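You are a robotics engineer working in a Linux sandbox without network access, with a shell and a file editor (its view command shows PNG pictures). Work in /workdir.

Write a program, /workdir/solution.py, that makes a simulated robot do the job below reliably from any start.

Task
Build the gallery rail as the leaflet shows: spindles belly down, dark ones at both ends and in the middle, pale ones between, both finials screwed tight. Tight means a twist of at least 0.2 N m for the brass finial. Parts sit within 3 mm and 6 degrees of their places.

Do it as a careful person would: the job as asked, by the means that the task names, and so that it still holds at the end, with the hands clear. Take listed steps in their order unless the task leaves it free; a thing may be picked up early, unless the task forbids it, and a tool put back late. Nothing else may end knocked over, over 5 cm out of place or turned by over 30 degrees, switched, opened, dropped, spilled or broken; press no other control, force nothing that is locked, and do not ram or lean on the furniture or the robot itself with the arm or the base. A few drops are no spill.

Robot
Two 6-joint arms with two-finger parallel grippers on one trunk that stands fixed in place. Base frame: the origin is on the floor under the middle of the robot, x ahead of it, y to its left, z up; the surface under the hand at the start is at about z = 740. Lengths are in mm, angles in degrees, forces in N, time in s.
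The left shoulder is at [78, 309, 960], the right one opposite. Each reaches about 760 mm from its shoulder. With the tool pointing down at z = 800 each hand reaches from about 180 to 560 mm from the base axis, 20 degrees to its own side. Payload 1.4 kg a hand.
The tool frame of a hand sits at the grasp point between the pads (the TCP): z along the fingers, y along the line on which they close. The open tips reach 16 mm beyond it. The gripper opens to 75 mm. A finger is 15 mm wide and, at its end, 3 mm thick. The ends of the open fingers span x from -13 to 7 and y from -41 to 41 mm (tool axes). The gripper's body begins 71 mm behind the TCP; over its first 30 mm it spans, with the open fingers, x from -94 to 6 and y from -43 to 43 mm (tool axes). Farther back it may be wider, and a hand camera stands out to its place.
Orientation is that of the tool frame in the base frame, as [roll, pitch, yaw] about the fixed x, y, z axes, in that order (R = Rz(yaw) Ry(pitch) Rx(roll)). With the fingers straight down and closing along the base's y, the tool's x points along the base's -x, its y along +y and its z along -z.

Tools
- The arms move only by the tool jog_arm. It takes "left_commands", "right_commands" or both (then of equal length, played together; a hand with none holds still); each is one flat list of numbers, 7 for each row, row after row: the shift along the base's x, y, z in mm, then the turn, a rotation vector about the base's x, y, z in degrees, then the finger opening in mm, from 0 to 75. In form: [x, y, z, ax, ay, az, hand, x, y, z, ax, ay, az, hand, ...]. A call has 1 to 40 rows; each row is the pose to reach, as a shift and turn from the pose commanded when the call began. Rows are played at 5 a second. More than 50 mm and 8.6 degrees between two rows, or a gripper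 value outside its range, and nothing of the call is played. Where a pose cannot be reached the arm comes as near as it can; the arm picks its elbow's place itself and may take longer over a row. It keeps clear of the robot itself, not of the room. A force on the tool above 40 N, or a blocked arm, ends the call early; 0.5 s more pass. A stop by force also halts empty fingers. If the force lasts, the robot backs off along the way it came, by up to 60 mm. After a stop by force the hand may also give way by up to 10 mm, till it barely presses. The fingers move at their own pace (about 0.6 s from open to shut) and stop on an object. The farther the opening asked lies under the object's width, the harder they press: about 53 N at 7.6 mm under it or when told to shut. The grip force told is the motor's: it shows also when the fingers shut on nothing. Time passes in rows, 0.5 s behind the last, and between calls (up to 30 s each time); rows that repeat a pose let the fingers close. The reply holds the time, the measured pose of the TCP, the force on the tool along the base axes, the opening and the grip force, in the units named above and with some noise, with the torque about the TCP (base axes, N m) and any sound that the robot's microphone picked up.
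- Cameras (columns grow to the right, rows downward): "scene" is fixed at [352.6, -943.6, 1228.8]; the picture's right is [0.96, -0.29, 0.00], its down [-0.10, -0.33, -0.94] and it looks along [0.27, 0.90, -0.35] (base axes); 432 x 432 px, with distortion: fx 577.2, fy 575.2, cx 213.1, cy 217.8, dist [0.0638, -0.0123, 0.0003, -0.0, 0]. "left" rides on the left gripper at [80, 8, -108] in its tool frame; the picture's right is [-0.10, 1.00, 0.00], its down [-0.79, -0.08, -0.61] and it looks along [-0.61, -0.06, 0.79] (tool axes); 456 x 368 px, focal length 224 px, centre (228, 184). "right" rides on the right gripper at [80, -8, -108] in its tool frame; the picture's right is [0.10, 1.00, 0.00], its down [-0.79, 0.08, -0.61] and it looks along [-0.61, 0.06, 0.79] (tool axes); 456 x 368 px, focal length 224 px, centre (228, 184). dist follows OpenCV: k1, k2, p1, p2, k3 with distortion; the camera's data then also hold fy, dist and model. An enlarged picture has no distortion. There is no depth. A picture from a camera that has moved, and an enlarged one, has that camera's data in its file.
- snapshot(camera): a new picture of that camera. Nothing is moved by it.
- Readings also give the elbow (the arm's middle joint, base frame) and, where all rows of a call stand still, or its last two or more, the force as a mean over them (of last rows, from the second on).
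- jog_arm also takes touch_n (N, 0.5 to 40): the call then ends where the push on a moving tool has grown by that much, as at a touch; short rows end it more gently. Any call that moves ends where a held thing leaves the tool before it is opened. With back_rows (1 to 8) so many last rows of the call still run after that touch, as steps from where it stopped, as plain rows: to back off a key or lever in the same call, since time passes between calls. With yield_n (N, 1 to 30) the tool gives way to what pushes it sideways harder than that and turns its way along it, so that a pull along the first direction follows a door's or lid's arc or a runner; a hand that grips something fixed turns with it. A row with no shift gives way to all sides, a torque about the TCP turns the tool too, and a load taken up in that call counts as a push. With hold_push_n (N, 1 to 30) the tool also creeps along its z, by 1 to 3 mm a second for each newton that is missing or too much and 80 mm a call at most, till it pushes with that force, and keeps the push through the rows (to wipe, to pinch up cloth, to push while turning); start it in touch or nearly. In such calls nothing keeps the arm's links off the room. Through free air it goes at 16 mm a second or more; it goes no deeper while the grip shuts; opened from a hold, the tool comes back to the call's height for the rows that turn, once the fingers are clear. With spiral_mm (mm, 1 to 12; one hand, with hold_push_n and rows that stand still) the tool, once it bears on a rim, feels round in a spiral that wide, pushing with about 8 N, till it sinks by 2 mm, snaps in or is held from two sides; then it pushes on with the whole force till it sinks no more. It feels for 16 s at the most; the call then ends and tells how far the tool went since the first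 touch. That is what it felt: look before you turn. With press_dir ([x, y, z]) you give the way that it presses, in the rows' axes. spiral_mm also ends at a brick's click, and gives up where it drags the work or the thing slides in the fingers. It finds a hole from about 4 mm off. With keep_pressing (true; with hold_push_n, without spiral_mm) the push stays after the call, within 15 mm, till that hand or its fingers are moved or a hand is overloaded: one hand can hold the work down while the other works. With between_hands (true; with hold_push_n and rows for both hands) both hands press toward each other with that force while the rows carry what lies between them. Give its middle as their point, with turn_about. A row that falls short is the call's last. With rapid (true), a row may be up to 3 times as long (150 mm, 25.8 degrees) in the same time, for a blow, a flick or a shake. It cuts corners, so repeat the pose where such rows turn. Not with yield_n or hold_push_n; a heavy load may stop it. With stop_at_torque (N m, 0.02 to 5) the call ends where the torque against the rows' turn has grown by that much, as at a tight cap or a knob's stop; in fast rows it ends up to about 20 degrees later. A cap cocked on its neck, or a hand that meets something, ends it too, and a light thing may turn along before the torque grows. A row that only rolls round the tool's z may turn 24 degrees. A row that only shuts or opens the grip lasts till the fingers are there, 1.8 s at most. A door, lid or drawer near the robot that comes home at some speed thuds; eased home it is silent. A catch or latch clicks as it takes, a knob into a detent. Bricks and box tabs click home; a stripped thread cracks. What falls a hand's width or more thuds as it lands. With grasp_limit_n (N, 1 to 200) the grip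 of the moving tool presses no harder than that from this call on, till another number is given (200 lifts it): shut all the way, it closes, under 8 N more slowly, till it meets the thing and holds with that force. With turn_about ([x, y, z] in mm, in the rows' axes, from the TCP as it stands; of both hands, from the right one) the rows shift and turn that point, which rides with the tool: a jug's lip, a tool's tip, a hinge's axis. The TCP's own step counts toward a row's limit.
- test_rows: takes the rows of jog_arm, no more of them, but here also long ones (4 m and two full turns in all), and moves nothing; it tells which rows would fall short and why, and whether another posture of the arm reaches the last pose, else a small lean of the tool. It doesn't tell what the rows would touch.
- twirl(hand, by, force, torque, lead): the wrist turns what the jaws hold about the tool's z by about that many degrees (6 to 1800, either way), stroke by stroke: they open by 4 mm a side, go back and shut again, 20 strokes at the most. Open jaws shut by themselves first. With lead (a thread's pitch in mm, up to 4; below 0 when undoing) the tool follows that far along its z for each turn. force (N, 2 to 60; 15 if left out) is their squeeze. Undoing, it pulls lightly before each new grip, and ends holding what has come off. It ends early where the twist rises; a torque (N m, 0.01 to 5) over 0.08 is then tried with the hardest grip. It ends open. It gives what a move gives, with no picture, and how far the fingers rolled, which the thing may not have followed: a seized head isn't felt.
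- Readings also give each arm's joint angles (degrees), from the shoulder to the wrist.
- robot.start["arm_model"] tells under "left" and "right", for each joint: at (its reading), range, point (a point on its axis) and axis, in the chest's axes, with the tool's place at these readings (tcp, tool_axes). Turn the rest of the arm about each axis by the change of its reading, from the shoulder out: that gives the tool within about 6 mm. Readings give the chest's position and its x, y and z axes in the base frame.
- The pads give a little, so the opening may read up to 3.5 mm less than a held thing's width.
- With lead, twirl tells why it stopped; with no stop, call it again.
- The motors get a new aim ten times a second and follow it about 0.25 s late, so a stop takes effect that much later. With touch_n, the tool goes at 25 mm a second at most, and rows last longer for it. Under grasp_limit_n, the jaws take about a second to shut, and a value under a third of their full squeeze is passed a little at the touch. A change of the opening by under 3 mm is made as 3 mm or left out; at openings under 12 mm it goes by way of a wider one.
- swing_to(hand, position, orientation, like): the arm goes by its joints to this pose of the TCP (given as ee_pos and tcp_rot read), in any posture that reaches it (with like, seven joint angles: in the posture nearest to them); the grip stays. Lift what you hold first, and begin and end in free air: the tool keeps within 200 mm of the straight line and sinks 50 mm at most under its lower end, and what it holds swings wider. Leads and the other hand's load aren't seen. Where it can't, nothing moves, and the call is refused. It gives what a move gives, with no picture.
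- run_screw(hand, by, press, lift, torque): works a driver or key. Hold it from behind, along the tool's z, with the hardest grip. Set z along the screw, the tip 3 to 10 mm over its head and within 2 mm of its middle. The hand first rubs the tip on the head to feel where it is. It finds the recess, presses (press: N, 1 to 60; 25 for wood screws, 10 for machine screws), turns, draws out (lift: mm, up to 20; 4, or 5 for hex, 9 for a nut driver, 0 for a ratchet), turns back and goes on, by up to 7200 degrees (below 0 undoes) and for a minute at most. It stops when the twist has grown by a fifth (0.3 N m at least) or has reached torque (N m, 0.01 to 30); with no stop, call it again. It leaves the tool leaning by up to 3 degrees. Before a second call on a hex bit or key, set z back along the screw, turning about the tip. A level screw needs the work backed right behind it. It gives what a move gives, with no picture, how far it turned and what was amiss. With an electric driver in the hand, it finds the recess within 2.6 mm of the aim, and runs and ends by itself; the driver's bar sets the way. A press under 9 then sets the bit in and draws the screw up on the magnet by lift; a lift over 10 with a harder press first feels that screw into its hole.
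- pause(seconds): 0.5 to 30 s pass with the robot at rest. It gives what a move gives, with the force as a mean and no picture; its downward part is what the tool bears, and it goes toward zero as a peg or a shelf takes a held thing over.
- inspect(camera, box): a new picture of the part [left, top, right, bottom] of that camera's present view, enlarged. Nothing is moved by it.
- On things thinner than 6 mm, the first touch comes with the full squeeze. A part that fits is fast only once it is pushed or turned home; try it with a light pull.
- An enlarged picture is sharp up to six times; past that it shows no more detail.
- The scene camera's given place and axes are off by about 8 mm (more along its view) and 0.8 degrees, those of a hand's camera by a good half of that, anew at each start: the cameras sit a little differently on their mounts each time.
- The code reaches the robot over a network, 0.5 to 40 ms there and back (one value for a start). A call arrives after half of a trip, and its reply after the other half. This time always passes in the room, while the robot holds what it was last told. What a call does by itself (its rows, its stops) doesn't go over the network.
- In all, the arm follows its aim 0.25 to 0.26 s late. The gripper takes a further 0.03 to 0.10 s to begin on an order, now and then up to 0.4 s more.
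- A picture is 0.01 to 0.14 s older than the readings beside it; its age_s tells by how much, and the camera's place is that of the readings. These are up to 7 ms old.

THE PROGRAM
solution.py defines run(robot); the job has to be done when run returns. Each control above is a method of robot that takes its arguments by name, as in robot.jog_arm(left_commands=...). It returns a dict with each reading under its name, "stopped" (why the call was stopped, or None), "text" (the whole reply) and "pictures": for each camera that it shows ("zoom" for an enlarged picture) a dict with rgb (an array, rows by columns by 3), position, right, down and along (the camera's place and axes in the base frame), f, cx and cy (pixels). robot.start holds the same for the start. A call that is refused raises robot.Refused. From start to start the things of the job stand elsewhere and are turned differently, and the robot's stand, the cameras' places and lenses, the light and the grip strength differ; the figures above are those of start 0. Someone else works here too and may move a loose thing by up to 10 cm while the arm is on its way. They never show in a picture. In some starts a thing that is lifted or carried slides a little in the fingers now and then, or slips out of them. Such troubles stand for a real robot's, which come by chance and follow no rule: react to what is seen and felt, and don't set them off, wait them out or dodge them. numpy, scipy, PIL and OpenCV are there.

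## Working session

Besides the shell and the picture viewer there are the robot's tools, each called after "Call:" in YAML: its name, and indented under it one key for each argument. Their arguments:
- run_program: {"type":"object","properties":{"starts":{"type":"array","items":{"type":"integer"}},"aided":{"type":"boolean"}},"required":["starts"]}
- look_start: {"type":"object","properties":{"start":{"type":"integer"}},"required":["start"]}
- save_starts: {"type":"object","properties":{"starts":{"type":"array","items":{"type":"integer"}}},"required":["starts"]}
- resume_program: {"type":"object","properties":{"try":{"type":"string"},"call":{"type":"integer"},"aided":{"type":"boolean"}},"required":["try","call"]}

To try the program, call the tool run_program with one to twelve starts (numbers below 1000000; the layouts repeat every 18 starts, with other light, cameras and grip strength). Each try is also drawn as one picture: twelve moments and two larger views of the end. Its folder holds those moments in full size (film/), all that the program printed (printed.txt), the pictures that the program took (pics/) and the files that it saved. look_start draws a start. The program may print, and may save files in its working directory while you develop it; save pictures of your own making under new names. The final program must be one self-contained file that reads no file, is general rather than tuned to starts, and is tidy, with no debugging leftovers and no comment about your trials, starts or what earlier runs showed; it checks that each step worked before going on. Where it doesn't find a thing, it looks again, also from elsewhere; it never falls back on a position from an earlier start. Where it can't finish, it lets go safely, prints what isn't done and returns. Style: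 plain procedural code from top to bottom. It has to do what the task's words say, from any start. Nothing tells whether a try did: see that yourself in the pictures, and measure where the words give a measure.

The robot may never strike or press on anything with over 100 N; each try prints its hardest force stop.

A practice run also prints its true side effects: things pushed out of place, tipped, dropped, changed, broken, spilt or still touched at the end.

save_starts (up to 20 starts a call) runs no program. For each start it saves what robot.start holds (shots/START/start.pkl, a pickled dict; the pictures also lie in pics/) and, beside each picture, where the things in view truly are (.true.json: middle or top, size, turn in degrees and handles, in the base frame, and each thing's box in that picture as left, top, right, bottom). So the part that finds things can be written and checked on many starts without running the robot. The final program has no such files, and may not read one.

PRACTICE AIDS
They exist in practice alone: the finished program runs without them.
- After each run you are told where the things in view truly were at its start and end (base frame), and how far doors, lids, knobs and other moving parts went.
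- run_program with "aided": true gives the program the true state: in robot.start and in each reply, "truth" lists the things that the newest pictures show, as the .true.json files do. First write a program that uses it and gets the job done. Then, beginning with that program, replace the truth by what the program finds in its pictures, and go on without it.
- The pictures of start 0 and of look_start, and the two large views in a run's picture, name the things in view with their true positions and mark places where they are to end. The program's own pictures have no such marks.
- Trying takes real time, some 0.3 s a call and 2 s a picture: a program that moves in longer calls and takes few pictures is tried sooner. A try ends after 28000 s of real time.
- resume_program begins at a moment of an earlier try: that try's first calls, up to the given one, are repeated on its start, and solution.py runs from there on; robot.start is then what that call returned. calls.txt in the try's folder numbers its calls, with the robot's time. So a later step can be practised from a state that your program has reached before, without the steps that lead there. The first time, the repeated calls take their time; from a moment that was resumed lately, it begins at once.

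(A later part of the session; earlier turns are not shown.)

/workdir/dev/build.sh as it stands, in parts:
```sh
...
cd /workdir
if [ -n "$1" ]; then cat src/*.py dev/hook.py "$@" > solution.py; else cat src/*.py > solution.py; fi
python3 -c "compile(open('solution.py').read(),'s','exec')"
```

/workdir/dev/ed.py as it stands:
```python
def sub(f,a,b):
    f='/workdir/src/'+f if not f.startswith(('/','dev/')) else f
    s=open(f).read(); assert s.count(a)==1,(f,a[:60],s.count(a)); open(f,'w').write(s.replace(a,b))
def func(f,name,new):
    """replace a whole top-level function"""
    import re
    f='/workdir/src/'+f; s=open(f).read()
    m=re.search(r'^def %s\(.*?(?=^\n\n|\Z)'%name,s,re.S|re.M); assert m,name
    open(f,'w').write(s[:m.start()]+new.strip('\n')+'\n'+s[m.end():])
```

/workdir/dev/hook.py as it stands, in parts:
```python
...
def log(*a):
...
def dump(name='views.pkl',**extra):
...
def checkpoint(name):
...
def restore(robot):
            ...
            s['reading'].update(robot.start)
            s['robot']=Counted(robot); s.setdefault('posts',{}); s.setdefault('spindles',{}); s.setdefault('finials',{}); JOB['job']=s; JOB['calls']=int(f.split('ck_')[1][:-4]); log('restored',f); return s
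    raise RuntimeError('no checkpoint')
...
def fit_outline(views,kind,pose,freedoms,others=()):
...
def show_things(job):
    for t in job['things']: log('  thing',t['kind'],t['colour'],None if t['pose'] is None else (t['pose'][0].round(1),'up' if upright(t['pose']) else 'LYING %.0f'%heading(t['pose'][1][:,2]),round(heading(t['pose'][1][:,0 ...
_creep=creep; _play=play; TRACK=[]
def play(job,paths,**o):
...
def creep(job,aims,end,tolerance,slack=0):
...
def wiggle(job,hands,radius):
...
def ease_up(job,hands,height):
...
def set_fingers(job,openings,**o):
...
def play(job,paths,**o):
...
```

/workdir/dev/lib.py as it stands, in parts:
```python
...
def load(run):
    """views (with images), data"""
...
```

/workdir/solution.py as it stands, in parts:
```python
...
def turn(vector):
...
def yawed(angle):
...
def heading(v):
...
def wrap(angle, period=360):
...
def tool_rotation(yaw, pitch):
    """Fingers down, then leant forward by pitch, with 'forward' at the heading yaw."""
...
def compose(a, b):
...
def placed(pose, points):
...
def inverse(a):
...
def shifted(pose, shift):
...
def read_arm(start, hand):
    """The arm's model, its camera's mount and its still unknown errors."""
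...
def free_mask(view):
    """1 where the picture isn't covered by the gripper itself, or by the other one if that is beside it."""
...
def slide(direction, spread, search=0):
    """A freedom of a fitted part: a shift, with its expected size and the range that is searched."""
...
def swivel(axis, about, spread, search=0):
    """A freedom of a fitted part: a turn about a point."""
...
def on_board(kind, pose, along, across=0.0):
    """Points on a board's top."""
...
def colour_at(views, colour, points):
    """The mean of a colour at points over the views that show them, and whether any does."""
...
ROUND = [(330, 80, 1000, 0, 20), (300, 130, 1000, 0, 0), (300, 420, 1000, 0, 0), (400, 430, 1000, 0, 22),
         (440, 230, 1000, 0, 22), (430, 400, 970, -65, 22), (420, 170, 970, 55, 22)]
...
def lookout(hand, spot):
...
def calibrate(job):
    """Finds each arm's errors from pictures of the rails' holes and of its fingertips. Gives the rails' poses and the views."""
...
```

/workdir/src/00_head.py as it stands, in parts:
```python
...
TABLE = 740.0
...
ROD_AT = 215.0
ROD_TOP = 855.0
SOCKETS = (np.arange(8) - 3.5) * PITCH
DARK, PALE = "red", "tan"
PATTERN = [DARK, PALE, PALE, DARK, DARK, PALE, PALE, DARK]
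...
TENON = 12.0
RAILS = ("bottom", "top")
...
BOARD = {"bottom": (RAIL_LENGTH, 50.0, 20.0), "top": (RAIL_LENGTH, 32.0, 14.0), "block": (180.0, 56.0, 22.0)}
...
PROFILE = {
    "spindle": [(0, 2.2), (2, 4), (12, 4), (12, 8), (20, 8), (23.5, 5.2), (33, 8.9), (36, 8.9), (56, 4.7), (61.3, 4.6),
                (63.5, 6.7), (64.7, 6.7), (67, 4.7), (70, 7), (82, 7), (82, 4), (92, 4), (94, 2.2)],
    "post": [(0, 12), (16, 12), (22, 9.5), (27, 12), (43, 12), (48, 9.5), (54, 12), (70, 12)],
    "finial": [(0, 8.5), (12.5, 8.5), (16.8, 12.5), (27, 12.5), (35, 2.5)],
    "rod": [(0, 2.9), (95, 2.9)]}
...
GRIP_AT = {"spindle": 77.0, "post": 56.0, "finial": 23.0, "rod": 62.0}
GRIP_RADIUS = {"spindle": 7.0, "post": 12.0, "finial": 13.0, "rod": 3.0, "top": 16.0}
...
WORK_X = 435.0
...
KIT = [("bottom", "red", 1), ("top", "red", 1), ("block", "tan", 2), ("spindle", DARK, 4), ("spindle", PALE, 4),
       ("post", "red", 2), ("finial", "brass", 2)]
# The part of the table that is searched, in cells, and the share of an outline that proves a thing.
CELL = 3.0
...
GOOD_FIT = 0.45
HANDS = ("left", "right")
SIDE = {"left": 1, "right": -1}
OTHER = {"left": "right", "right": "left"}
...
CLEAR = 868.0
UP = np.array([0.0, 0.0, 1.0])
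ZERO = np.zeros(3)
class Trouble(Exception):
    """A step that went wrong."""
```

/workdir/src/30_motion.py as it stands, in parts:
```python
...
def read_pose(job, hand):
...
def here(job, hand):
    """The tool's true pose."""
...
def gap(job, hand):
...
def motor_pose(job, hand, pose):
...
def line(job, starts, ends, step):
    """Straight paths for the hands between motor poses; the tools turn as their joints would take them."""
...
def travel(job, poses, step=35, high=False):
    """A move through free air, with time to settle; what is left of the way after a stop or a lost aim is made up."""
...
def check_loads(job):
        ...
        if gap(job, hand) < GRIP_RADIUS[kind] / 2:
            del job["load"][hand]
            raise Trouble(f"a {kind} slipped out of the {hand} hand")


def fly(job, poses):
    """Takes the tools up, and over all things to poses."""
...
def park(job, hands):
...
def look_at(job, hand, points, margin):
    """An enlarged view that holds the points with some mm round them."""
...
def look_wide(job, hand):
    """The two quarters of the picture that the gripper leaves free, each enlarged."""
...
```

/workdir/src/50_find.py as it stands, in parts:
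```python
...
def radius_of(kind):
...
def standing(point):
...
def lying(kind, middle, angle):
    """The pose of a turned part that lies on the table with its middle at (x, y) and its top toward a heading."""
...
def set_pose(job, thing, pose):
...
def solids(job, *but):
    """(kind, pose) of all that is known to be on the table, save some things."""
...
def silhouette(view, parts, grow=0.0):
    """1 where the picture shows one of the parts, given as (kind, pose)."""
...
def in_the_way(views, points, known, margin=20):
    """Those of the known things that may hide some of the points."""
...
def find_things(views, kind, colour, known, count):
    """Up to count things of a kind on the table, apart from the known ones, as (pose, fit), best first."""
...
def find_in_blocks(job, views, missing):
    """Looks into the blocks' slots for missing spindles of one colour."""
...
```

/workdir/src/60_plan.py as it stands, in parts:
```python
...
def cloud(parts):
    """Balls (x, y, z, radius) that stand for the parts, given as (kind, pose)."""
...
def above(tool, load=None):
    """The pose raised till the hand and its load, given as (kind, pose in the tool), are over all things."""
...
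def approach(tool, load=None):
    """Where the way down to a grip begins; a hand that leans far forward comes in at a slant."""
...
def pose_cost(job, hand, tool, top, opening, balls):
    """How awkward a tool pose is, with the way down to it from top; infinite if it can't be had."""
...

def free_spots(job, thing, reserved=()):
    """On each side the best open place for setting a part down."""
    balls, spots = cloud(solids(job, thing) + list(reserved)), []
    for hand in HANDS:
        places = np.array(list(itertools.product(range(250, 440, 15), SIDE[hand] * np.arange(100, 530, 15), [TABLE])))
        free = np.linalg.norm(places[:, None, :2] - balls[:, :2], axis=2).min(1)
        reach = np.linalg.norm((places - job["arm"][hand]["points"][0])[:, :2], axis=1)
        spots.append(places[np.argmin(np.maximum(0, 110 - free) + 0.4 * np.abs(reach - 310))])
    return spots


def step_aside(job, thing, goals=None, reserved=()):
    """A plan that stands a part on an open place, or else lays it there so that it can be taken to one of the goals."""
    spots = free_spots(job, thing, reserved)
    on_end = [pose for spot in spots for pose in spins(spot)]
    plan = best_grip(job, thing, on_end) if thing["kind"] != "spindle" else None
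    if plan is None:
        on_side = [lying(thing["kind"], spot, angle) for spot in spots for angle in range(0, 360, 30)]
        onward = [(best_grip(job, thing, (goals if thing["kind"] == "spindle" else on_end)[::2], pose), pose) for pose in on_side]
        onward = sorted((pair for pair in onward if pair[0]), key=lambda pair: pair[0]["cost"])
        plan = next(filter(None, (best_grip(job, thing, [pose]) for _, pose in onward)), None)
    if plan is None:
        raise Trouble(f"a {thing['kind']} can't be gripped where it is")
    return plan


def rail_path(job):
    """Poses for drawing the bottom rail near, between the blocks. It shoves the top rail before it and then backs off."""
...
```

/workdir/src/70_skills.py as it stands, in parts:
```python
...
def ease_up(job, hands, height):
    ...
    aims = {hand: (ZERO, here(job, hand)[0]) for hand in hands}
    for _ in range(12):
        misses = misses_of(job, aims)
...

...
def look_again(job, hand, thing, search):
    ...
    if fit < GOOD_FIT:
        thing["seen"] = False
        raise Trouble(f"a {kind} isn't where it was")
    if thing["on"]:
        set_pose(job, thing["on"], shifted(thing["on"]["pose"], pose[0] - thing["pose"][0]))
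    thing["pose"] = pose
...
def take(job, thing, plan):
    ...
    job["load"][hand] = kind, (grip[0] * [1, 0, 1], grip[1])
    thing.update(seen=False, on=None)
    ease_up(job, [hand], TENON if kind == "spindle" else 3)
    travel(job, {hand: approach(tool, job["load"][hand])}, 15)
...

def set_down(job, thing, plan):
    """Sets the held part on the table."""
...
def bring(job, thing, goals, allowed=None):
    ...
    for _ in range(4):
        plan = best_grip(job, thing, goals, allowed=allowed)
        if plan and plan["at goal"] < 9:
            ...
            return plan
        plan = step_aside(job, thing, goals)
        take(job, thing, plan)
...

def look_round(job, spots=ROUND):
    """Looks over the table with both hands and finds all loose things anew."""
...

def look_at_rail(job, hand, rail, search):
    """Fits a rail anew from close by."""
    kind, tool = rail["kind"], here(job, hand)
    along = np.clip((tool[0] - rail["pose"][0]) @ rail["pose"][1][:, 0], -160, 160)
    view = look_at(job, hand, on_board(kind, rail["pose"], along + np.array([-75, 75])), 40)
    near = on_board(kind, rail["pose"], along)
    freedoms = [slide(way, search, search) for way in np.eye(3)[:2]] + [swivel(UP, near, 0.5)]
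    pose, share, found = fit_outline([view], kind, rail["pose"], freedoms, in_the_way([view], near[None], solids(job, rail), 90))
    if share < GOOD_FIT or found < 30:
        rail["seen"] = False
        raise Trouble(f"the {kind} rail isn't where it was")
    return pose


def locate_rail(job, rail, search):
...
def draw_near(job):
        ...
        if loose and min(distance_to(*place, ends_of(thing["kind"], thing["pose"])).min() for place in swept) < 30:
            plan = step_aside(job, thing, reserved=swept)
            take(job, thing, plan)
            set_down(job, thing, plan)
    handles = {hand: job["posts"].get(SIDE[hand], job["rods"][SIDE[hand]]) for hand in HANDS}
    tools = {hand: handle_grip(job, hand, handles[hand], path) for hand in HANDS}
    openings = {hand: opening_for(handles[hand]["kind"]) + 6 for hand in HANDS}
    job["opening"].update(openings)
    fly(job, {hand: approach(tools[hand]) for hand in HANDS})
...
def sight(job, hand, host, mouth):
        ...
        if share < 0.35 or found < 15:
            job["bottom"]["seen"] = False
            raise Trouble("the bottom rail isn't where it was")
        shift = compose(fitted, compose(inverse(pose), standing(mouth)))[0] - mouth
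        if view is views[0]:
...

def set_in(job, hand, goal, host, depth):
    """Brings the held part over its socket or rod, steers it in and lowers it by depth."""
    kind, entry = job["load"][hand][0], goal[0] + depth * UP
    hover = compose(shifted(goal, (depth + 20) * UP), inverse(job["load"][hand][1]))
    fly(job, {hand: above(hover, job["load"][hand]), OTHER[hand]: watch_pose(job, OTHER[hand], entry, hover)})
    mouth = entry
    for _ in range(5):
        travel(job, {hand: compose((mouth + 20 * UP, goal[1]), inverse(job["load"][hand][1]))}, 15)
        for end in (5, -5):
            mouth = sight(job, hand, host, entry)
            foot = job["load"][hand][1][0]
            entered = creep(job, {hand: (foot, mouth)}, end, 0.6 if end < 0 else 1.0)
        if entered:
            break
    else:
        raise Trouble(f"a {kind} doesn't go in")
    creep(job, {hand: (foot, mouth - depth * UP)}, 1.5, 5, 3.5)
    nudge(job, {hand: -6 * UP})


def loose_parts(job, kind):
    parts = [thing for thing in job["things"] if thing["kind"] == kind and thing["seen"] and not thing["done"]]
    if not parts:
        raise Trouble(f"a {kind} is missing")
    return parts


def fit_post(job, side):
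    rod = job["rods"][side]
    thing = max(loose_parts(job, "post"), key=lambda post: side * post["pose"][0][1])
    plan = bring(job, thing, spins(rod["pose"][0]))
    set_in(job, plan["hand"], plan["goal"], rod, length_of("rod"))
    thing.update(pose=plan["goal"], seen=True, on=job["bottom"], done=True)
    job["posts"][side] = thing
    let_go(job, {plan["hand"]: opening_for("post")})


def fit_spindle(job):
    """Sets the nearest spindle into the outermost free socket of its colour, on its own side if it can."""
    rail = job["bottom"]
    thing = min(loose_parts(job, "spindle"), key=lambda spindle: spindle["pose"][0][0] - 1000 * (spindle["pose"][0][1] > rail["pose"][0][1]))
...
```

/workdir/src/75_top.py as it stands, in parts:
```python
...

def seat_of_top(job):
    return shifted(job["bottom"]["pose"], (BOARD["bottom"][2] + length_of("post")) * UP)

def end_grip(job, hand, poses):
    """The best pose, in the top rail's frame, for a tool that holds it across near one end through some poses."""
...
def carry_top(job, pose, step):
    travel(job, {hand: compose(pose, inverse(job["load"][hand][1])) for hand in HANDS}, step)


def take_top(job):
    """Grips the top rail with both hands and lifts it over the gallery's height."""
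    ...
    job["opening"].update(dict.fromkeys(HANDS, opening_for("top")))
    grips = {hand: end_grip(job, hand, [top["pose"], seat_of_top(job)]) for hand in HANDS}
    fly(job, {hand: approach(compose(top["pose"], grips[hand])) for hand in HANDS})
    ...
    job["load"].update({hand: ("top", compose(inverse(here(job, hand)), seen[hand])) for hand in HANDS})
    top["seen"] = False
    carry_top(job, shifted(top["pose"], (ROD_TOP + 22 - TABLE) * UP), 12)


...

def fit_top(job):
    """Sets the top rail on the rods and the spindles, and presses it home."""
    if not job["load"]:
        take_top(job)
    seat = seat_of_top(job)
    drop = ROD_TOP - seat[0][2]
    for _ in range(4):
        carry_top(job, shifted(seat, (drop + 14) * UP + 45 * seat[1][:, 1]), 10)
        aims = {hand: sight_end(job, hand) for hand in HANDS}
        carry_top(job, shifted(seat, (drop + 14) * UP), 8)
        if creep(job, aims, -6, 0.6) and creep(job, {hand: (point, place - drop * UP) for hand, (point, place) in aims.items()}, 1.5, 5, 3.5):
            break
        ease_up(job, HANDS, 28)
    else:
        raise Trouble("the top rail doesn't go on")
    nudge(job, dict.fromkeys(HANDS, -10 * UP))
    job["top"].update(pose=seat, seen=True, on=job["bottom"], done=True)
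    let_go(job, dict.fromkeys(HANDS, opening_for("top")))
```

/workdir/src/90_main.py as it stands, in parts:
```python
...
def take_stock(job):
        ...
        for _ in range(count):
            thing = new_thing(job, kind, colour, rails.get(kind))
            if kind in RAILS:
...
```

```bash
cd /workdir; cp -r src /tmp/src_bak1; python3 - <<'E'
exec(open('/workdir/dev/ed.py').read())
# ---- constants
sub('00_head.py','''# The part of the table''','''# Where the parts belong: kind, colour, place along the bottom rail, height over the table, and how deep they go in.
SEATS = ([("post", "red", side * ROD_AT, 20.0, 95.0) for side in (1, -1)]
         + [("spindle", colour, place, 8.0, TENON) for colour, place in zip(PATTERN, SOCKETS)]
         + [("top", "red", 0.0, 90.0, 25.0)]
         + [("finial", "brass", side * ROD_AT, 110.0, 5.0) for side in (1, -1)])
# A finial that is set on its rod is this many turns from home. It is tightened to this twist, in N m.
FINIAL_TURNS, TWIST = 6.0, 0.36
# The part of the table''')
sub('00_head.py','ROD_TOP = 855.0\n','')
# ---- things
f='50_find.py'
func(f,'new_thing','''
def new_thing(job, kind, colour, pose=None, on=None, seat=None):
    """A thing is 'seen' while its pose is known, moves with what it is 'on', and has a 'seat' once it is built in."""
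    job["things"].append({"kind": kind, "colour": colour, "pose": pose, "seen": pose is not None, "on": on, "seat": seat})
    return job["things"][-1]


def open_seats(job, kind):
    return [seat for seat in SEATS if seat[0] == kind and all(thing["seat"] != seat for thing in job["things"])]


def seat_pose(job, seat):
    return compose(job["bottom"]["pose"], standing([seat[2], 0, seat[3]]))


def at_end(job, kind, side):
    """The rod, post or finial that is built in at one end, if any."""
    return next((thing for thing in job["things"] if thing["seat"] and thing["seat"][0] == kind and side * thing["seat"][2] > 0), None)
''')
func(f,'survey','''
def find_in_seats(job, views, missing):
    """Looks whether missing parts of one kind and colour already stand where they belong."""
    for seat in open_seats(job, missing[0]["kind"]) if missing and job["bottom"]["seen"] else ():
        pose = seat_pose(job, seat)
        if missing and seat[1] == missing[0]["colour"] and fit_resting(views, *seat[:2], pose, solids(job), 1)[1] > GOOD_FIT + 0.1:
            missing.pop().update(pose=pose, seen=True, on=job["bottom"], seat=seat)


def survey(job, views):
    """Checks the loose things against the views, and searches them for those that aren't where they were."""
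    for kind, colour, _ in KIT:
        group = [thing for thing in job["things"] if (thing["kind"], thing["colour"]) == (kind, colour)
                 and not thing["seat"] and thing is not job["carried"]]
        for thing in group:
            if thing["on"]:
                thing.update(seen=False, on=None)
            elif thing["seen"]:
                pose, fit = fit_resting(views, kind, colour, thing["pose"], solids(job, thing), 4, 2)
                set_pose(job, thing, pose if fit > GOOD_FIT else thing["pose"])
                thing["seen"] = fit > GOOD_FIT
        if kind == "spindle":
            find_in_blocks(job, views, [thing for thing in group if not thing["seen"]])
        if kind in PROFILE:
            find_in_seats(job, views, [thing for thing in group if not thing["seen"]])
        missing = [thing for thing in group if not thing["seen"]]
        for thing, (pose, _) in zip(missing, find_things(views, kind, colour, solids(job), len(missing)) if missing else ()):
            set_pose(job, thing, pose)
''')
# ---- planning
f='60_plan.py'
func(f,'best_grip','''
def best_goal(job, hand, load, goals, balls, start):
    """The least awkward of some poses for a hand's load, and how awkward it is."""
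    ends = [compose(goal, inverse(load[1])) for goal in goals]
    costs = [pose_cost(job, hand, end, above(end, load), opening_for(load[0]), balls) + np.linalg.norm(end[0] - start) / 300
             for end in ends]
    return goals[int(np.argmin(costs))], min(costs)


def best_grip(job, thing, goals, pose=None):
    """The least awkward way to take a part, from its own pose or another, to one of some poses, or None."""
    kind = thing["kind"]
    balls, plans = cloud(solids(job, thing)), []
    for hand in HANDS:
        ends = {}
        for tool, held in grips(kind, pose or thing["pose"]):
            key = tuple(np.round(np.r_[held[0], 20 * held[1][:, 2]]))
            if key in ends and ends[key][1] == np.inf:
                continue
            cost = pose_cost(job, hand, tool, approach(tool, (kind, held)), opening_for(kind), balls)
            if cost < np.inf and key not in ends:
                ends[key] = best_goal(job, hand, (kind, held), goals, balls, tool[0])
            if cost < np.inf and ends[key][1] < np.inf:
                plans.append({"cost": cost + ends[key][1], "at goal": ends[key][1], "goal": ends[key][0],
                              "hand": hand, "tool": tool, "held": held})
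    return min(plans, key=lambda plan: plan["cost"], default=None)
''')
func(f,'free_spots','''
def free_spots(job, thing, reserved=()):
    """The best open places for setting a part down: one for each hand, and one that both reach."""
    balls, spots = cloud(solids(job, thing) + list(reserved)), []
    for hands in (["left"], ["right"], HANDS):
        places = np.array(list(itertools.product(range(235, 440, 15), range(-520, 521, 20), [TABLE])))
        free = np.linalg.norm(places[:, None, :2] - balls[:, :2], axis=2).min(1)
        reach = np.max([np.linalg.norm((places - job["arm"][hand]["points"][0])[:, :2], axis=1) for hand in hands], axis=0)
        spots.append(places[np.argmin(np.maximum(0, 110 - free) + 0.4 * np.abs(reach - 310))])
    return spots
''')
func(f,'step_aside','''
def step_aside(job, thing, goals=None, reserved=()):
    """A plan that stands a part on an open place, or else lays it there, so that it can go on to one of the goals; or None."""
    kind, spots = thing["kind"], free_spots(job, thing, reserved)
    on_end = [spins(spot) for spot in spots if kind != "spindle"]
    on_side = [[lying(kind, spot, angle)] for spot in spots for angle in range(0, 360, 30)]
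    for rests in (on_end, on_side):
        plans = []
        for plan in filter(None, (best_grip(job, thing, poses) for poses in rests)):
            onward = best_grip(job, thing, goals[::2], plan["goal"]) if goals else {"cost": abs(plan["goal"][0][1] - thing["pose"][0][1]) / 100}
            if onward:
                plans.append((plan["cost"] + 2 * onward["cost"], plan))
        if plans:
            return min(plans, key=lambda option: option[0])[1]
    return None
''')
# ---- skills
f='70_skills.py'
sub(f,'''    thing.update(seen=False, on=None)
    ease_up''','''    job["carried"] = thing
    thing.update(seen=False, on=None)
    ease_up''')
func(f,'let_go','''
def relax(job, hands):
    """Takes the strain out of the arms, so that they don't jump when the fingers open."""
    play(job, {hand: [read_pose(job, hand)] for hand in hands})


def let_go(job, openings):
    """Opens the fingers and takes them up clear."""
    job.update(load={}, carried=None)
    relax(job, openings)
    set_fingers(job, openings)
    travel(job, {hand: approach(here(job, hand)) for hand in openings}, 12)
''')
func(f,'set_down','''
def set_down(job, hand, goal):
    """Sets the carried part on the table."""
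    kind, held = job["load"][hand]
    make_way(job, hand, goal[0])
    fly(job, {hand: above(compose(goal, inverse(held)), (kind, held))})
    travel(job, {hand: compose(shifted(goal, 15 * UP), inverse(held))}, 15)
    creep(job, {hand: (held[0], goal[0])}, 1.5, 5, 15)
    nudge(job, {hand: -4 * UP})
    job["carried"].update(pose=(np.r_[placed(here(job, hand), held[0])[:2], goal[0][2]], goal[1]), seen=True)
    let_go(job, {hand: opening_for(kind)})


def put_away(job):
    """Puts the carried part on an open place: on its end if it can stand, else as flat as the grip allows."""
    (hand, load), = job["load"].items()
    kind, balls, spots = load[0], cloud(solids(job)), free_spots(job, job["carried"])
    for tilt in (0, 90, 70, 50, 30, 10)[kind == "spindle":]:
        lift = radius_of(kind) * np.sin(np.radians(tilt)) * UP
        goals = [(spot + lift, yawed(angle) @ turn([0, way * tilt, 0])) for spot in spots for angle in range(0, 360, 20) for way in (1, -1)]
        goal, cost = best_goal(job, hand, load, goals, balls, here(job, hand)[0])
        if cost < np.inf:
            return set_down(job, hand, goal)
    raise Trouble(f"there is no place to put a {kind} down")
''')
func(f,'bring','''
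def bring(job, thing, goals):
    """Gets a part in hand with a grip that suits one of the goals, setting it down in between as needed. Gives hand and goal."""
    if thing is job["carried"]:
        (hand, load), = job["load"].items()
        goal, cost = best_goal(job, hand, load, goals, cloud(solids(job)), here(job, hand)[0])
        if cost < np.inf:
            return hand, goal
        put_away(job)
    for regrips in range(3):
        plan = best_grip(job, thing, goals)
        aside = None if plan and (regrips or plan["at goal"] < 9) else step_aside(job, thing, goals)
        if aside:
            take(job, thing, aside)
            set_down(job, aside["hand"], aside["goal"])
        elif plan:
            take(job, thing, plan)
            return plan["hand"], plan["goal"]
        else:
            break
    thing["seen"] = False
    raise Trouble(f"a {thing['kind']} can't be gripped where it is")
''')
func(f,'look_round','''
def look_round(job, lean):
    """Looks over the table with both hands and finds all loose things anew."""
    views = []
    for hand in HANDS:
        make_way(job, hand, ZERO)
        job["opening"][hand] = 0
        for spot in ROUND:
            fly(job, {hand: lookout(hand, np.add(spot, [0, 0, 0, lean, 0]))})
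            views += look_wide(job, hand)
            for view in views[-2:] if hand in job["load"] else ():
                kind, held = job["load"][hand]
                view["free"] = free_mask(view) * (1 - silhouette(view, [(kind, compose(view["tool"], held))], 4))
    survey(job, views)
''')
func(f,'look_at_rail','''
def look_at_rail(job, hand, rail, search):
    """Fits a rail anew from close by. Its holes repeat, so its end has to be where the wood ends."""
    kind, tool = rail["kind"], here(job, hand)
    near = on_board(kind, rail["pose"], SIDE[hand] * 180)
    view = look_at(job, hand, on_board(kind, rail["pose"], SIDE[hand] * np.array([100, 245])), 40)
    freedoms = [slide(way, search, search) for way in np.eye(3)[:2]] + [swivel(UP, near, 0.5)]
    pose, share, found = fit_outline([view], kind, rail["pose"], freedoms, in_the_way([view], near[None], solids(job, rail), 90))
    (within, beyond), shown = colour_at([view], "red", on_board(kind, pose, SIDE[hand] * np.array([[228], [262]]), [-8, 0, 8]))
    if share < GOOD_FIT or found < 30 or (shown[0].all() and within.mean() < 0.3) or (kind == "top" and beyond.mean() > 0.7):
        rail["seen"] = False
        raise Trouble(f"the {kind} rail isn't where it was")
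    return pose
''')
sub(f,'    kind, tool = rail["kind"], here(job, hand)\n','    kind = rail["kind"]\n')
sub(f,'''            plan = step_aside(job, thing, reserved=swept)
            take(job, thing, plan)
            set_down(job, thing, plan)
    handles = {hand: job["posts"].get(SIDE[hand], job["rods"][SIDE[hand]]) for hand in HANDS}
''','''            plan = step_aside(job, thing, reserved=swept)
            if plan is None:
                raise Trouble(f"a {thing['kind']} can't be taken out of the rails' way")
            take(job, thing, plan)
            set_down(job, plan["hand"], plan["goal"])
    handles = {hand: at_end(job, "post", SIDE[hand]) or at_end(job, "rod", SIDE[hand]) for hand in HANDS}
''')
sub(f,'''            job["bottom"]["seen"] = False
            raise Trouble("the bottom rail isn't where it was")
        shift''','''            raise Trouble(f"the place for a {kind} can't be made out")
        shift''')
s=open('src/'+f).read(); s=s[:s.index('def set_in(')]
s+='''def set_in(job, hand, goal, host, depth):
    """Brings the held part over its socket or rod, steers it in and lowers it by depth."""
    kind, entry = job["load"][hand][0], goal[0] + depth * UP
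    hover = compose(shifted(goal, (depth + 20) * UP), inverse(job["load"][hand][1]))
    fly(job, {hand: above(hover, job["load"][hand]), OTHER[hand]: watch_pose(job, OTHER[hand], entry, hover)})
    mouth = entry
    for _ in range(4):
        travel(job, {hand: compose((mouth + 20 * UP, goal[1]), inverse(job["load"][hand][1]))}, 15)
        for end, tolerance in ((5, 1.0), (-min(5, depth / 2), 0.6)):
            mouth = sight(job, hand, host, entry)
            foot = job["load"][hand][1][0]
            entered = creep(job, {hand: (foot, mouth)}, end, tolerance)
        if entered and creep(job, {hand: (foot, mouth - depth * UP)}, 1.5, 5, min(4, depth / 3)):
            nudge(job, {hand: -5 * UP})
            return wiggle(job, [hand], 1.5)
        ease_up(job, [hand], mouth[2] + 3 - placed(here(job, hand), foot)[2])
    raise Trouble(f"a {kind} doesn't go in")


def next_part(job, kind):
    """The loose part to build in next, and its seat: from the left, and spindles from the ends inward."""
    seats = open_seats(job, kind)
    parts = [thing for thing in job["things"] if thing["kind"] == kind and not thing["seat"] and (thing["seen"] or thing is job["carried"])]
    if not parts:
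        raise Trouble(f"a {kind} is missing")
    middle = job["bottom"]["pose"][0][1]
    thing = min(parts, key=lambda part: (part is not job["carried"], part["pose"][0][1] < middle,
                                         part["pose"][0][0] if kind == "spindle" else -part["pose"][0][1]))
    side = -1 if thing["pose"][0][1] < middle and (kind == "spindle" or len(parts) == 1) else 1
    return thing, max((seat for seat in seats if seat[1] == thing["colour"]), key=lambda seat: side * seat[2])


def fit_part(job, kind):
    """Builds in one post, spindle or finial, and looks whether it stands in its seat."""
    thing, seat = next_part(job, kind)
    hand, goal = bring(job, thing, spins(seat_pose(job, seat)[0]))
    host = {"post": at_end(job, "rod", seat[2]), "spindle": job["bottom"], "finial": job["top"]}[kind]
    set_in(job, hand, goal, host, seat[4])
    thing.update(pose=goal, seen=True)
    let_go(job, {hand: opening_for(kind)})
    views = [look_at(job, looking, ends_of(kind, goal), 25) for looking in HANDS]
    thing["seen"] = max(fit_resting([view], kind, thing["colour"], goal, solids(job, thing), 3)[1] for view in views) > GOOD_FIT
    if not thing["seen"]:
        raise Trouble(f"a {kind} doesn't stand in its seat")
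    thing.update(on=job["bottom"], seat=seat)


'''
open('src/'+f,'w').write(s)
sub(f,'for _ in range(12):','for _ in range(int(height / 2) + 6):')
sub('30_motion.py','''            del job["load"][hand]
''','''            del job["load"][hand]
            job["carried"] = job["carried"] if job["load"] else None
''')
# ---- top rail
f='75_top.py'
s=open('src/'+f).read()
a=s.index('def seat_of_top'); b=s.index('def end_grip')
s=s[:a]+s[b:]
s=s.replace('def take_top(job):','def take_top(job, seat):').replace('seat_of_top(job)]','seat]').replace('job["rods"][SIDE[hand]]','at_end(job, "rod", SIDE[hand])')
s=s.replace('''    top["seen"] = False
    carry_top(job, shifted(top["pose"], (ROD_TOP + 22 - TABLE) * UP), 12)
''','''    job["carried"], top["seen"] = top, False
    carry_top(job, shifted(top["pose"], (CLEAR + 8 - TABLE) * UP), 12)


def lay_top(job):
    """Lays the top rail back where it was taken from."""
    top = job["top"]
    travel(job, {hand: shifted(here(job, hand), max(0, CLEAR + 20 - here(job, hand)[0][2]) * UP) for hand in job["load"]}, 8)
    for height in (CLEAR - TABLE, 15):
        carry_top(job, shifted(top["pose"], height * UP), 10)
    creep(job, {hand: (ZERO, compose(top["pose"], inverse(held))[0]) for hand, (_, held) in job["load"].items()}, 1, 5, 15)
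    top["seen"] = True
    let_go(job, dict.fromkeys(HANDS, opening_for("top")))
''').replace('''compose(pose, inverse(job["load"][hand][1])) for hand in HANDS}, step)''','''compose(pose, inverse(held)) for hand, (_, held) in job["load"].items()}, step)''')
s=s.replace('''        job["bottom"]["seen"] = False
        raise Trouble("the bottom rail isn't where it was")''','''        raise Trouble("the rods aren't where they were")''')
s=s[:s.index('def fit_top')]+'''def fit_top(job):
    """Sets the top rail on the rods and the spindles, and presses it home."""
    seat, = open_seats(job, "top")
    pose, depth = seat_pose(job, seat), seat[4]
    take_top(job, pose)
    for _ in range(4):
        carry_top(job, shifted(pose, (depth + 16) * UP + 45 * pose[1][:, 1]), 10)
        aims = {hand: sight_end(job, hand) for hand in HANDS}
        carry_top(job, shifted(pose, (depth + 14) * UP), 8)
        if creep(job, aims, -6, 0.6) and creep(job, {hand: (point, place - depth * UP) for hand, (point, place) in aims.items()}, 1.5, 5, 3):
            nudge(job, dict.fromkeys(HANDS, -10 * UP))
            job["top"].update(pose=pose, seen=True, on=job["bottom"], seat=seat)
            return let_go(job, dict.fromkeys(HANDS, opening_for("top")))
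        ease_up(job, HANDS, depth)
    raise Trouble("the top rail doesn't go on")


'''
open('src/'+f,'w').write(s)
open('src/80_screw.py','w').write('''# ---------------------------------------------------------------- screwing the finials down

def yaw_of(tool):
    return heading(np.cross(tool[1][:, 1], UP))


def stroke_ends(job, hand, finial, centre):
    """The yaws, from and to, of the least awkward clockwise stroke about an upright line."""
    balls, yaws = cloud(solids(job, finial)), np.arange(165, -166, -15)
    tools = [(centre, tool_rotation(yaw, 0)) for yaw in yaws]
    costs = np.array([pose_cost(job, hand, tool, approach(tool), opening_for("finial"), balls) for tool in tools])
    for steps in (11, 9, 7, 5):
        sums = [costs[first:first + steps + 1].sum() for first in range(len(yaws) - steps)]
        if min(sums) < np.inf:
            return yaws[np.argmin(sums)], yaws[np.argmin(sums) + steps]
    raise Trouble("there is no room to turn a finial")


def roll(job, hand, centre, yaw, step, **options):
    """Turns an upright tool about its point to a yaw, by some degrees a row. Tells why it was stopped."""
    start = yaw + wrap(yaw_of(here(job, hand)) - yaw + 90 * np.sign(step)) - 90 * np.sign(step)
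    yaws = np.r_[np.arange(start, yaw, step), yaw, yaw]
    return play(job, {hand: [motor_pose(job, hand, (centre, tool_rotation(each, 0))) for each in yaws]}, **options)


def centre_on(job, hand, centre):
    for _ in range(4):
        misses = misses_of(job, {hand: (ZERO, centre)})
        if np.linalg.norm(misses[hand][:2]) < 1:
            return
        steer(job, misses, {hand: 0})


def hold_gallery(job, hand):
    """Grips the top rail near one end, so that the gallery can't swing round."""
    top = job["top"]
    grip = end_grip(job, hand, [top["pose"]])
    job["opening"][hand] = opening_for("top")
    fly(job, {hand: above(shifted(compose(top["pose"], grip), 35 * UP))})
    creep(job, {hand: (ZERO, placed(look_at_rail(job, hand, top, 8), grip[0]))}, 2, 1)
    set_fingers(job, {hand: 0})
    if abs(gap(job, hand) + 2 - BOARD["top"][1]) > 4:
        raise Trouble("the top rail was missed")


def screw_down(job, finial):
    """Screws a finial home stroke by stroke, then tightens it slowly while the other hand holds the gallery."""
    hand, opening = "left" if finial["seat"][2] > 0 else "right", opening_for("finial")
    centre = seat_pose(job, finial["seat"])[0] + (GRIP_AT["finial"] - 3) * UP
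    first, last = stroke_ends(job, hand, finial, centre)
    park(job, [hand])
    hold_gallery(job, OTHER[hand])
    job["opening"][hand] = opening
    fly(job, {hand: (centre + 32 * UP, tool_rotation(first, 0))})
    look_again(job, hand, finial, 6)
    centre[:2] = finial["pose"][0][:2]
    creep(job, {hand: (ZERO, centre)}, 2, 1)
    snug = False
    while finial["turns"] < 2 * FINIAL_TURNS:
        centre_on(job, hand, centre)
        set_fingers(job, {hand: 0})
        if abs(gap(job, hand) + 2 - 2 * GRIP_RADIUS["finial"]) > 4:
            raise Trouble("a finial was missed")
        before = here(job, hand)
        if snug:
            stopped = roll(job, hand, centre, first - 60, -1.5, stop_at_torque=TWIST)
        else:
            stopped = roll(job, hand, centre - 2 * UP, last, -7.5, stop_at_torque=TWIST / 2)
        after = here(job, hand)
        finial["turns"] += abs(wrap(yaw_of(before) - yaw_of(after) - 90) + 90) / 360
        finial["pose"] = shifted(seat_pose(job, finial["seat"]), -min(finial["turns"], FINIAL_TURNS) * UP)
        if stopped and "torque" not in stopped:
            raise Trouble("the turning of a finial was stopped")
        if stopped and finial["turns"] < FINIAL_TURNS - 2:
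            raise Trouble("a finial binds before it is home")
        if stopped and snug:
            finial["tight"] = True
            return let_go(job, {hand: opening, OTHER[hand]: opening_for("top")})
        snug = bool(stopped)
        if not stopped:
            # The finial's axis lies about midway between the tool's places before and after half a turn.
            centre[:2] = (before[0] + after[0])[:2] / 2
        relax(job, [hand])
        set_fingers(job, {hand: opening})
        roll(job, hand, centre, first, 7.5)
    raise Trouble("a finial doesn't get tight")


''')
open('src/90_main.py','w').write('''# ---------------------------------------------------------------- the job

def begin(robot):
    job = {"robot": robot, "reading": dict(robot.start), "opening": dict.fromkeys(HANDS, 75), "lag": dict.fromkeys(HANDS, 0.0),
           "arm": {hand: read_arm(robot.start, hand) for hand in HANDS}, "load": {}, "carried": None, "things": []}
    job["command"] = {hand: read_pose(job, hand) for hand in HANDS}
    return job


def take_stock(job):
    """Calibrates the arms and finds all things."""
    park(job, HANDS)
    rails, views = calibrate(job)
    for kind, colour, count in KIT:
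        for _ in range(count):
            thing = new_thing(job, kind, colour, rails.get(kind))
            if kind in RAILS:
                job[kind] = thing
    for side in (1, -1):
        seat = "rod", None, side * ROD_AT, BOARD["bottom"][2], 0
        new_thing(job, "rod", None, seat_pose(job, seat), job["bottom"], seat)
    survey(job, views)


def build(job):
    """Does the leaflet's steps that are still open."""
    for kind in RAILS:
        if not job[kind]["seen"]:
            raise Trouble(f"the {kind} rail is missing")
    if on_board("bottom", job["bottom"]["pose"], [-ROD_AT, ROD_AT])[:, 0].max() > WORK_X + 25 and not job["top"]["seat"]:
        if job["carried"]:
            put_away(job)
        draw_near(job)
    for kind in ("post", "spindle"):
        while open_seats(job, kind):
            fit_part(job, kind)
    if open_seats(job, "top"):
        fit_top(job)
    for _ in range(2):
        if not job["carried"]:
            for finial in loose_finials(job):
                screw_down(job, finial)
        if open_seats(job, "finial"):
            fit_part(job, "finial")
    for finial in loose_finials(job):
        screw_down(job, finial)


def loose_finials(job):
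    return [thing for thing in job["things"] if thing["kind"] == "finial" and thing["seat"] and not thing["tight"]]


def free_hands(job):
    """Opens the hands that carry nothing, lays the top rail back, and lifts both hands clear."""
    relax(job, HANDS)
    if job["carried"] and job["carried"]["kind"] == "top":
        lay_top(job)
    set_fingers(job, {hand: 0 if hand in job["load"] else min(75, gap(job, hand) + 14) for hand in HANDS})
    travel(job, {hand: approach(here(job, hand), job["load"].get(hand)) for hand in HANDS}, 10)


def left_undone(job):
    steps = [f"{len(open_seats(job, kind))} {name} not set" for kind, name in
             (("post", "post(s)"), ("spindle", "spindle(s)"), ("top", "top rail"), ("finial", "finial(s)")) if open_seats(job, kind)]
    return steps + ["a finial not tight" for _ in loose_finials(job)]


def run(robot):
    job = begin(robot)
    for attempt in range(10):
        try:
            if attempt:
                free_hands(job)
            if job["things"]:
                look_round(job, (0, 10, -10)[attempt % 3])
            else:
                take_stock(job)
            build(job)
            break
        except (Trouble, robot.Refused) as trouble:
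            print(f"Looking again: {trouble}.")
    try:
        free_hands(job)
        if job["carried"]:
            put_away(job)
        park(job, HANDS)
    except (Trouble, robot.Refused) as trouble:
        print(f"The hands aren't clear: {trouble}.")
    undone = left_undone(job)
    print("Not done: " + ", ".join(undone) + "." if undone else "The gallery rail is built, and both finials are tight.")
''')
sub('50_find.py','''"on": on, "seat": seat})''','''"on": on, "seat": seat,
                          "turns": 0.0, "tight": False})''')
sub('70_skills.py','''    if thing["on"]:
        set_pose''','''    if thing["on"] and not thing["seat"]:
        set_pose''')
sub('70_skills.py','''        thing["seen"] = False
        raise Trouble(f"a {kind} isn't where it was")''','''        thing.update(seen=False, seat=None)
        raise Trouble(f"a {kind} isn't where it was")''')
s=open('dev/hook.py').read()
s=s.replace("s.setdefault('posts',{}); s.setdefault('spindles',{}); s.setdefault('finials',{}); ","").replace("'done' if t['done'] else ''","'done' if t['seat'] else ''")
s+='''
def after(name,f):
    g=globals()[name]
    def h(*a,**k):
        r=g(*a,**k); f(r,*a,**k); return r
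    globals()[name]=h
_Tinit=Trouble.__init__
def _init(s,*a): log('TROUBLE',*a,'@',' < '.join(f.name for f in traceback.extract_stack()[-2:-9:-1] if f.name not in('h','g'))); _Tinit(s,*a)
Trouble.__init__=_init
after('take_stock',lambda r,job:(show_things(job),checkpoint('stock')))
after('look_round',lambda r,job,*a:(show_things(job),checkpoint('round')))
after('draw_near',lambda r,job:checkpoint('drawn'))
after('fit_part',lambda r,job,k:checkpoint(k))
after('fit_top',lambda r,job:checkpoint('top'))
after('screw_down',lambda r,job,f:(log('TIGHT turns %.2f'%f['turns']),checkpoint('tight')))
def _rolled(r,job,hand,centre,yaw,step,**o):
    if step<0: rd=job['reading']; log('    roll',step,'stop' if r else '','miss',(here(job,hand)[0]-centre).round(1),'centre',centre.round(1),'yaw %.1f'%yaw_of(here(job,hand)),'T',rd[hand+'_ft_torque'][2])
after('roll',_rolled)
_fit_resting=fit_resting
def fit_resting(views,kind,colour,pose,known,search,turning=0):
    r=_fit_resting(views,kind,colour,pose,known,search,turning); c=sys._getframe(1).f_code.co_name
    if c in('look_again','survey','find_in_seats') or sys._getframe(2).f_code.co_name=='fit_part': log('    resting',c,kind,colour,'fit %.2f'%r[1])
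    return r
_run=run
def run(robot):
    try: _run(robot)
    except Exception: log(traceback.format_exc()); print('CRASH',traceback.format_exc()[-300:])
    dump()
'''
open('dev/hook.py','w').write(s)
E
echo "" > dev/full.py; dev/build.sh dev/full.py; python3 -m pyflakes solution.py 2>/dev/null | head; wc -l solution.py
```

```text
2140 solution.py
```

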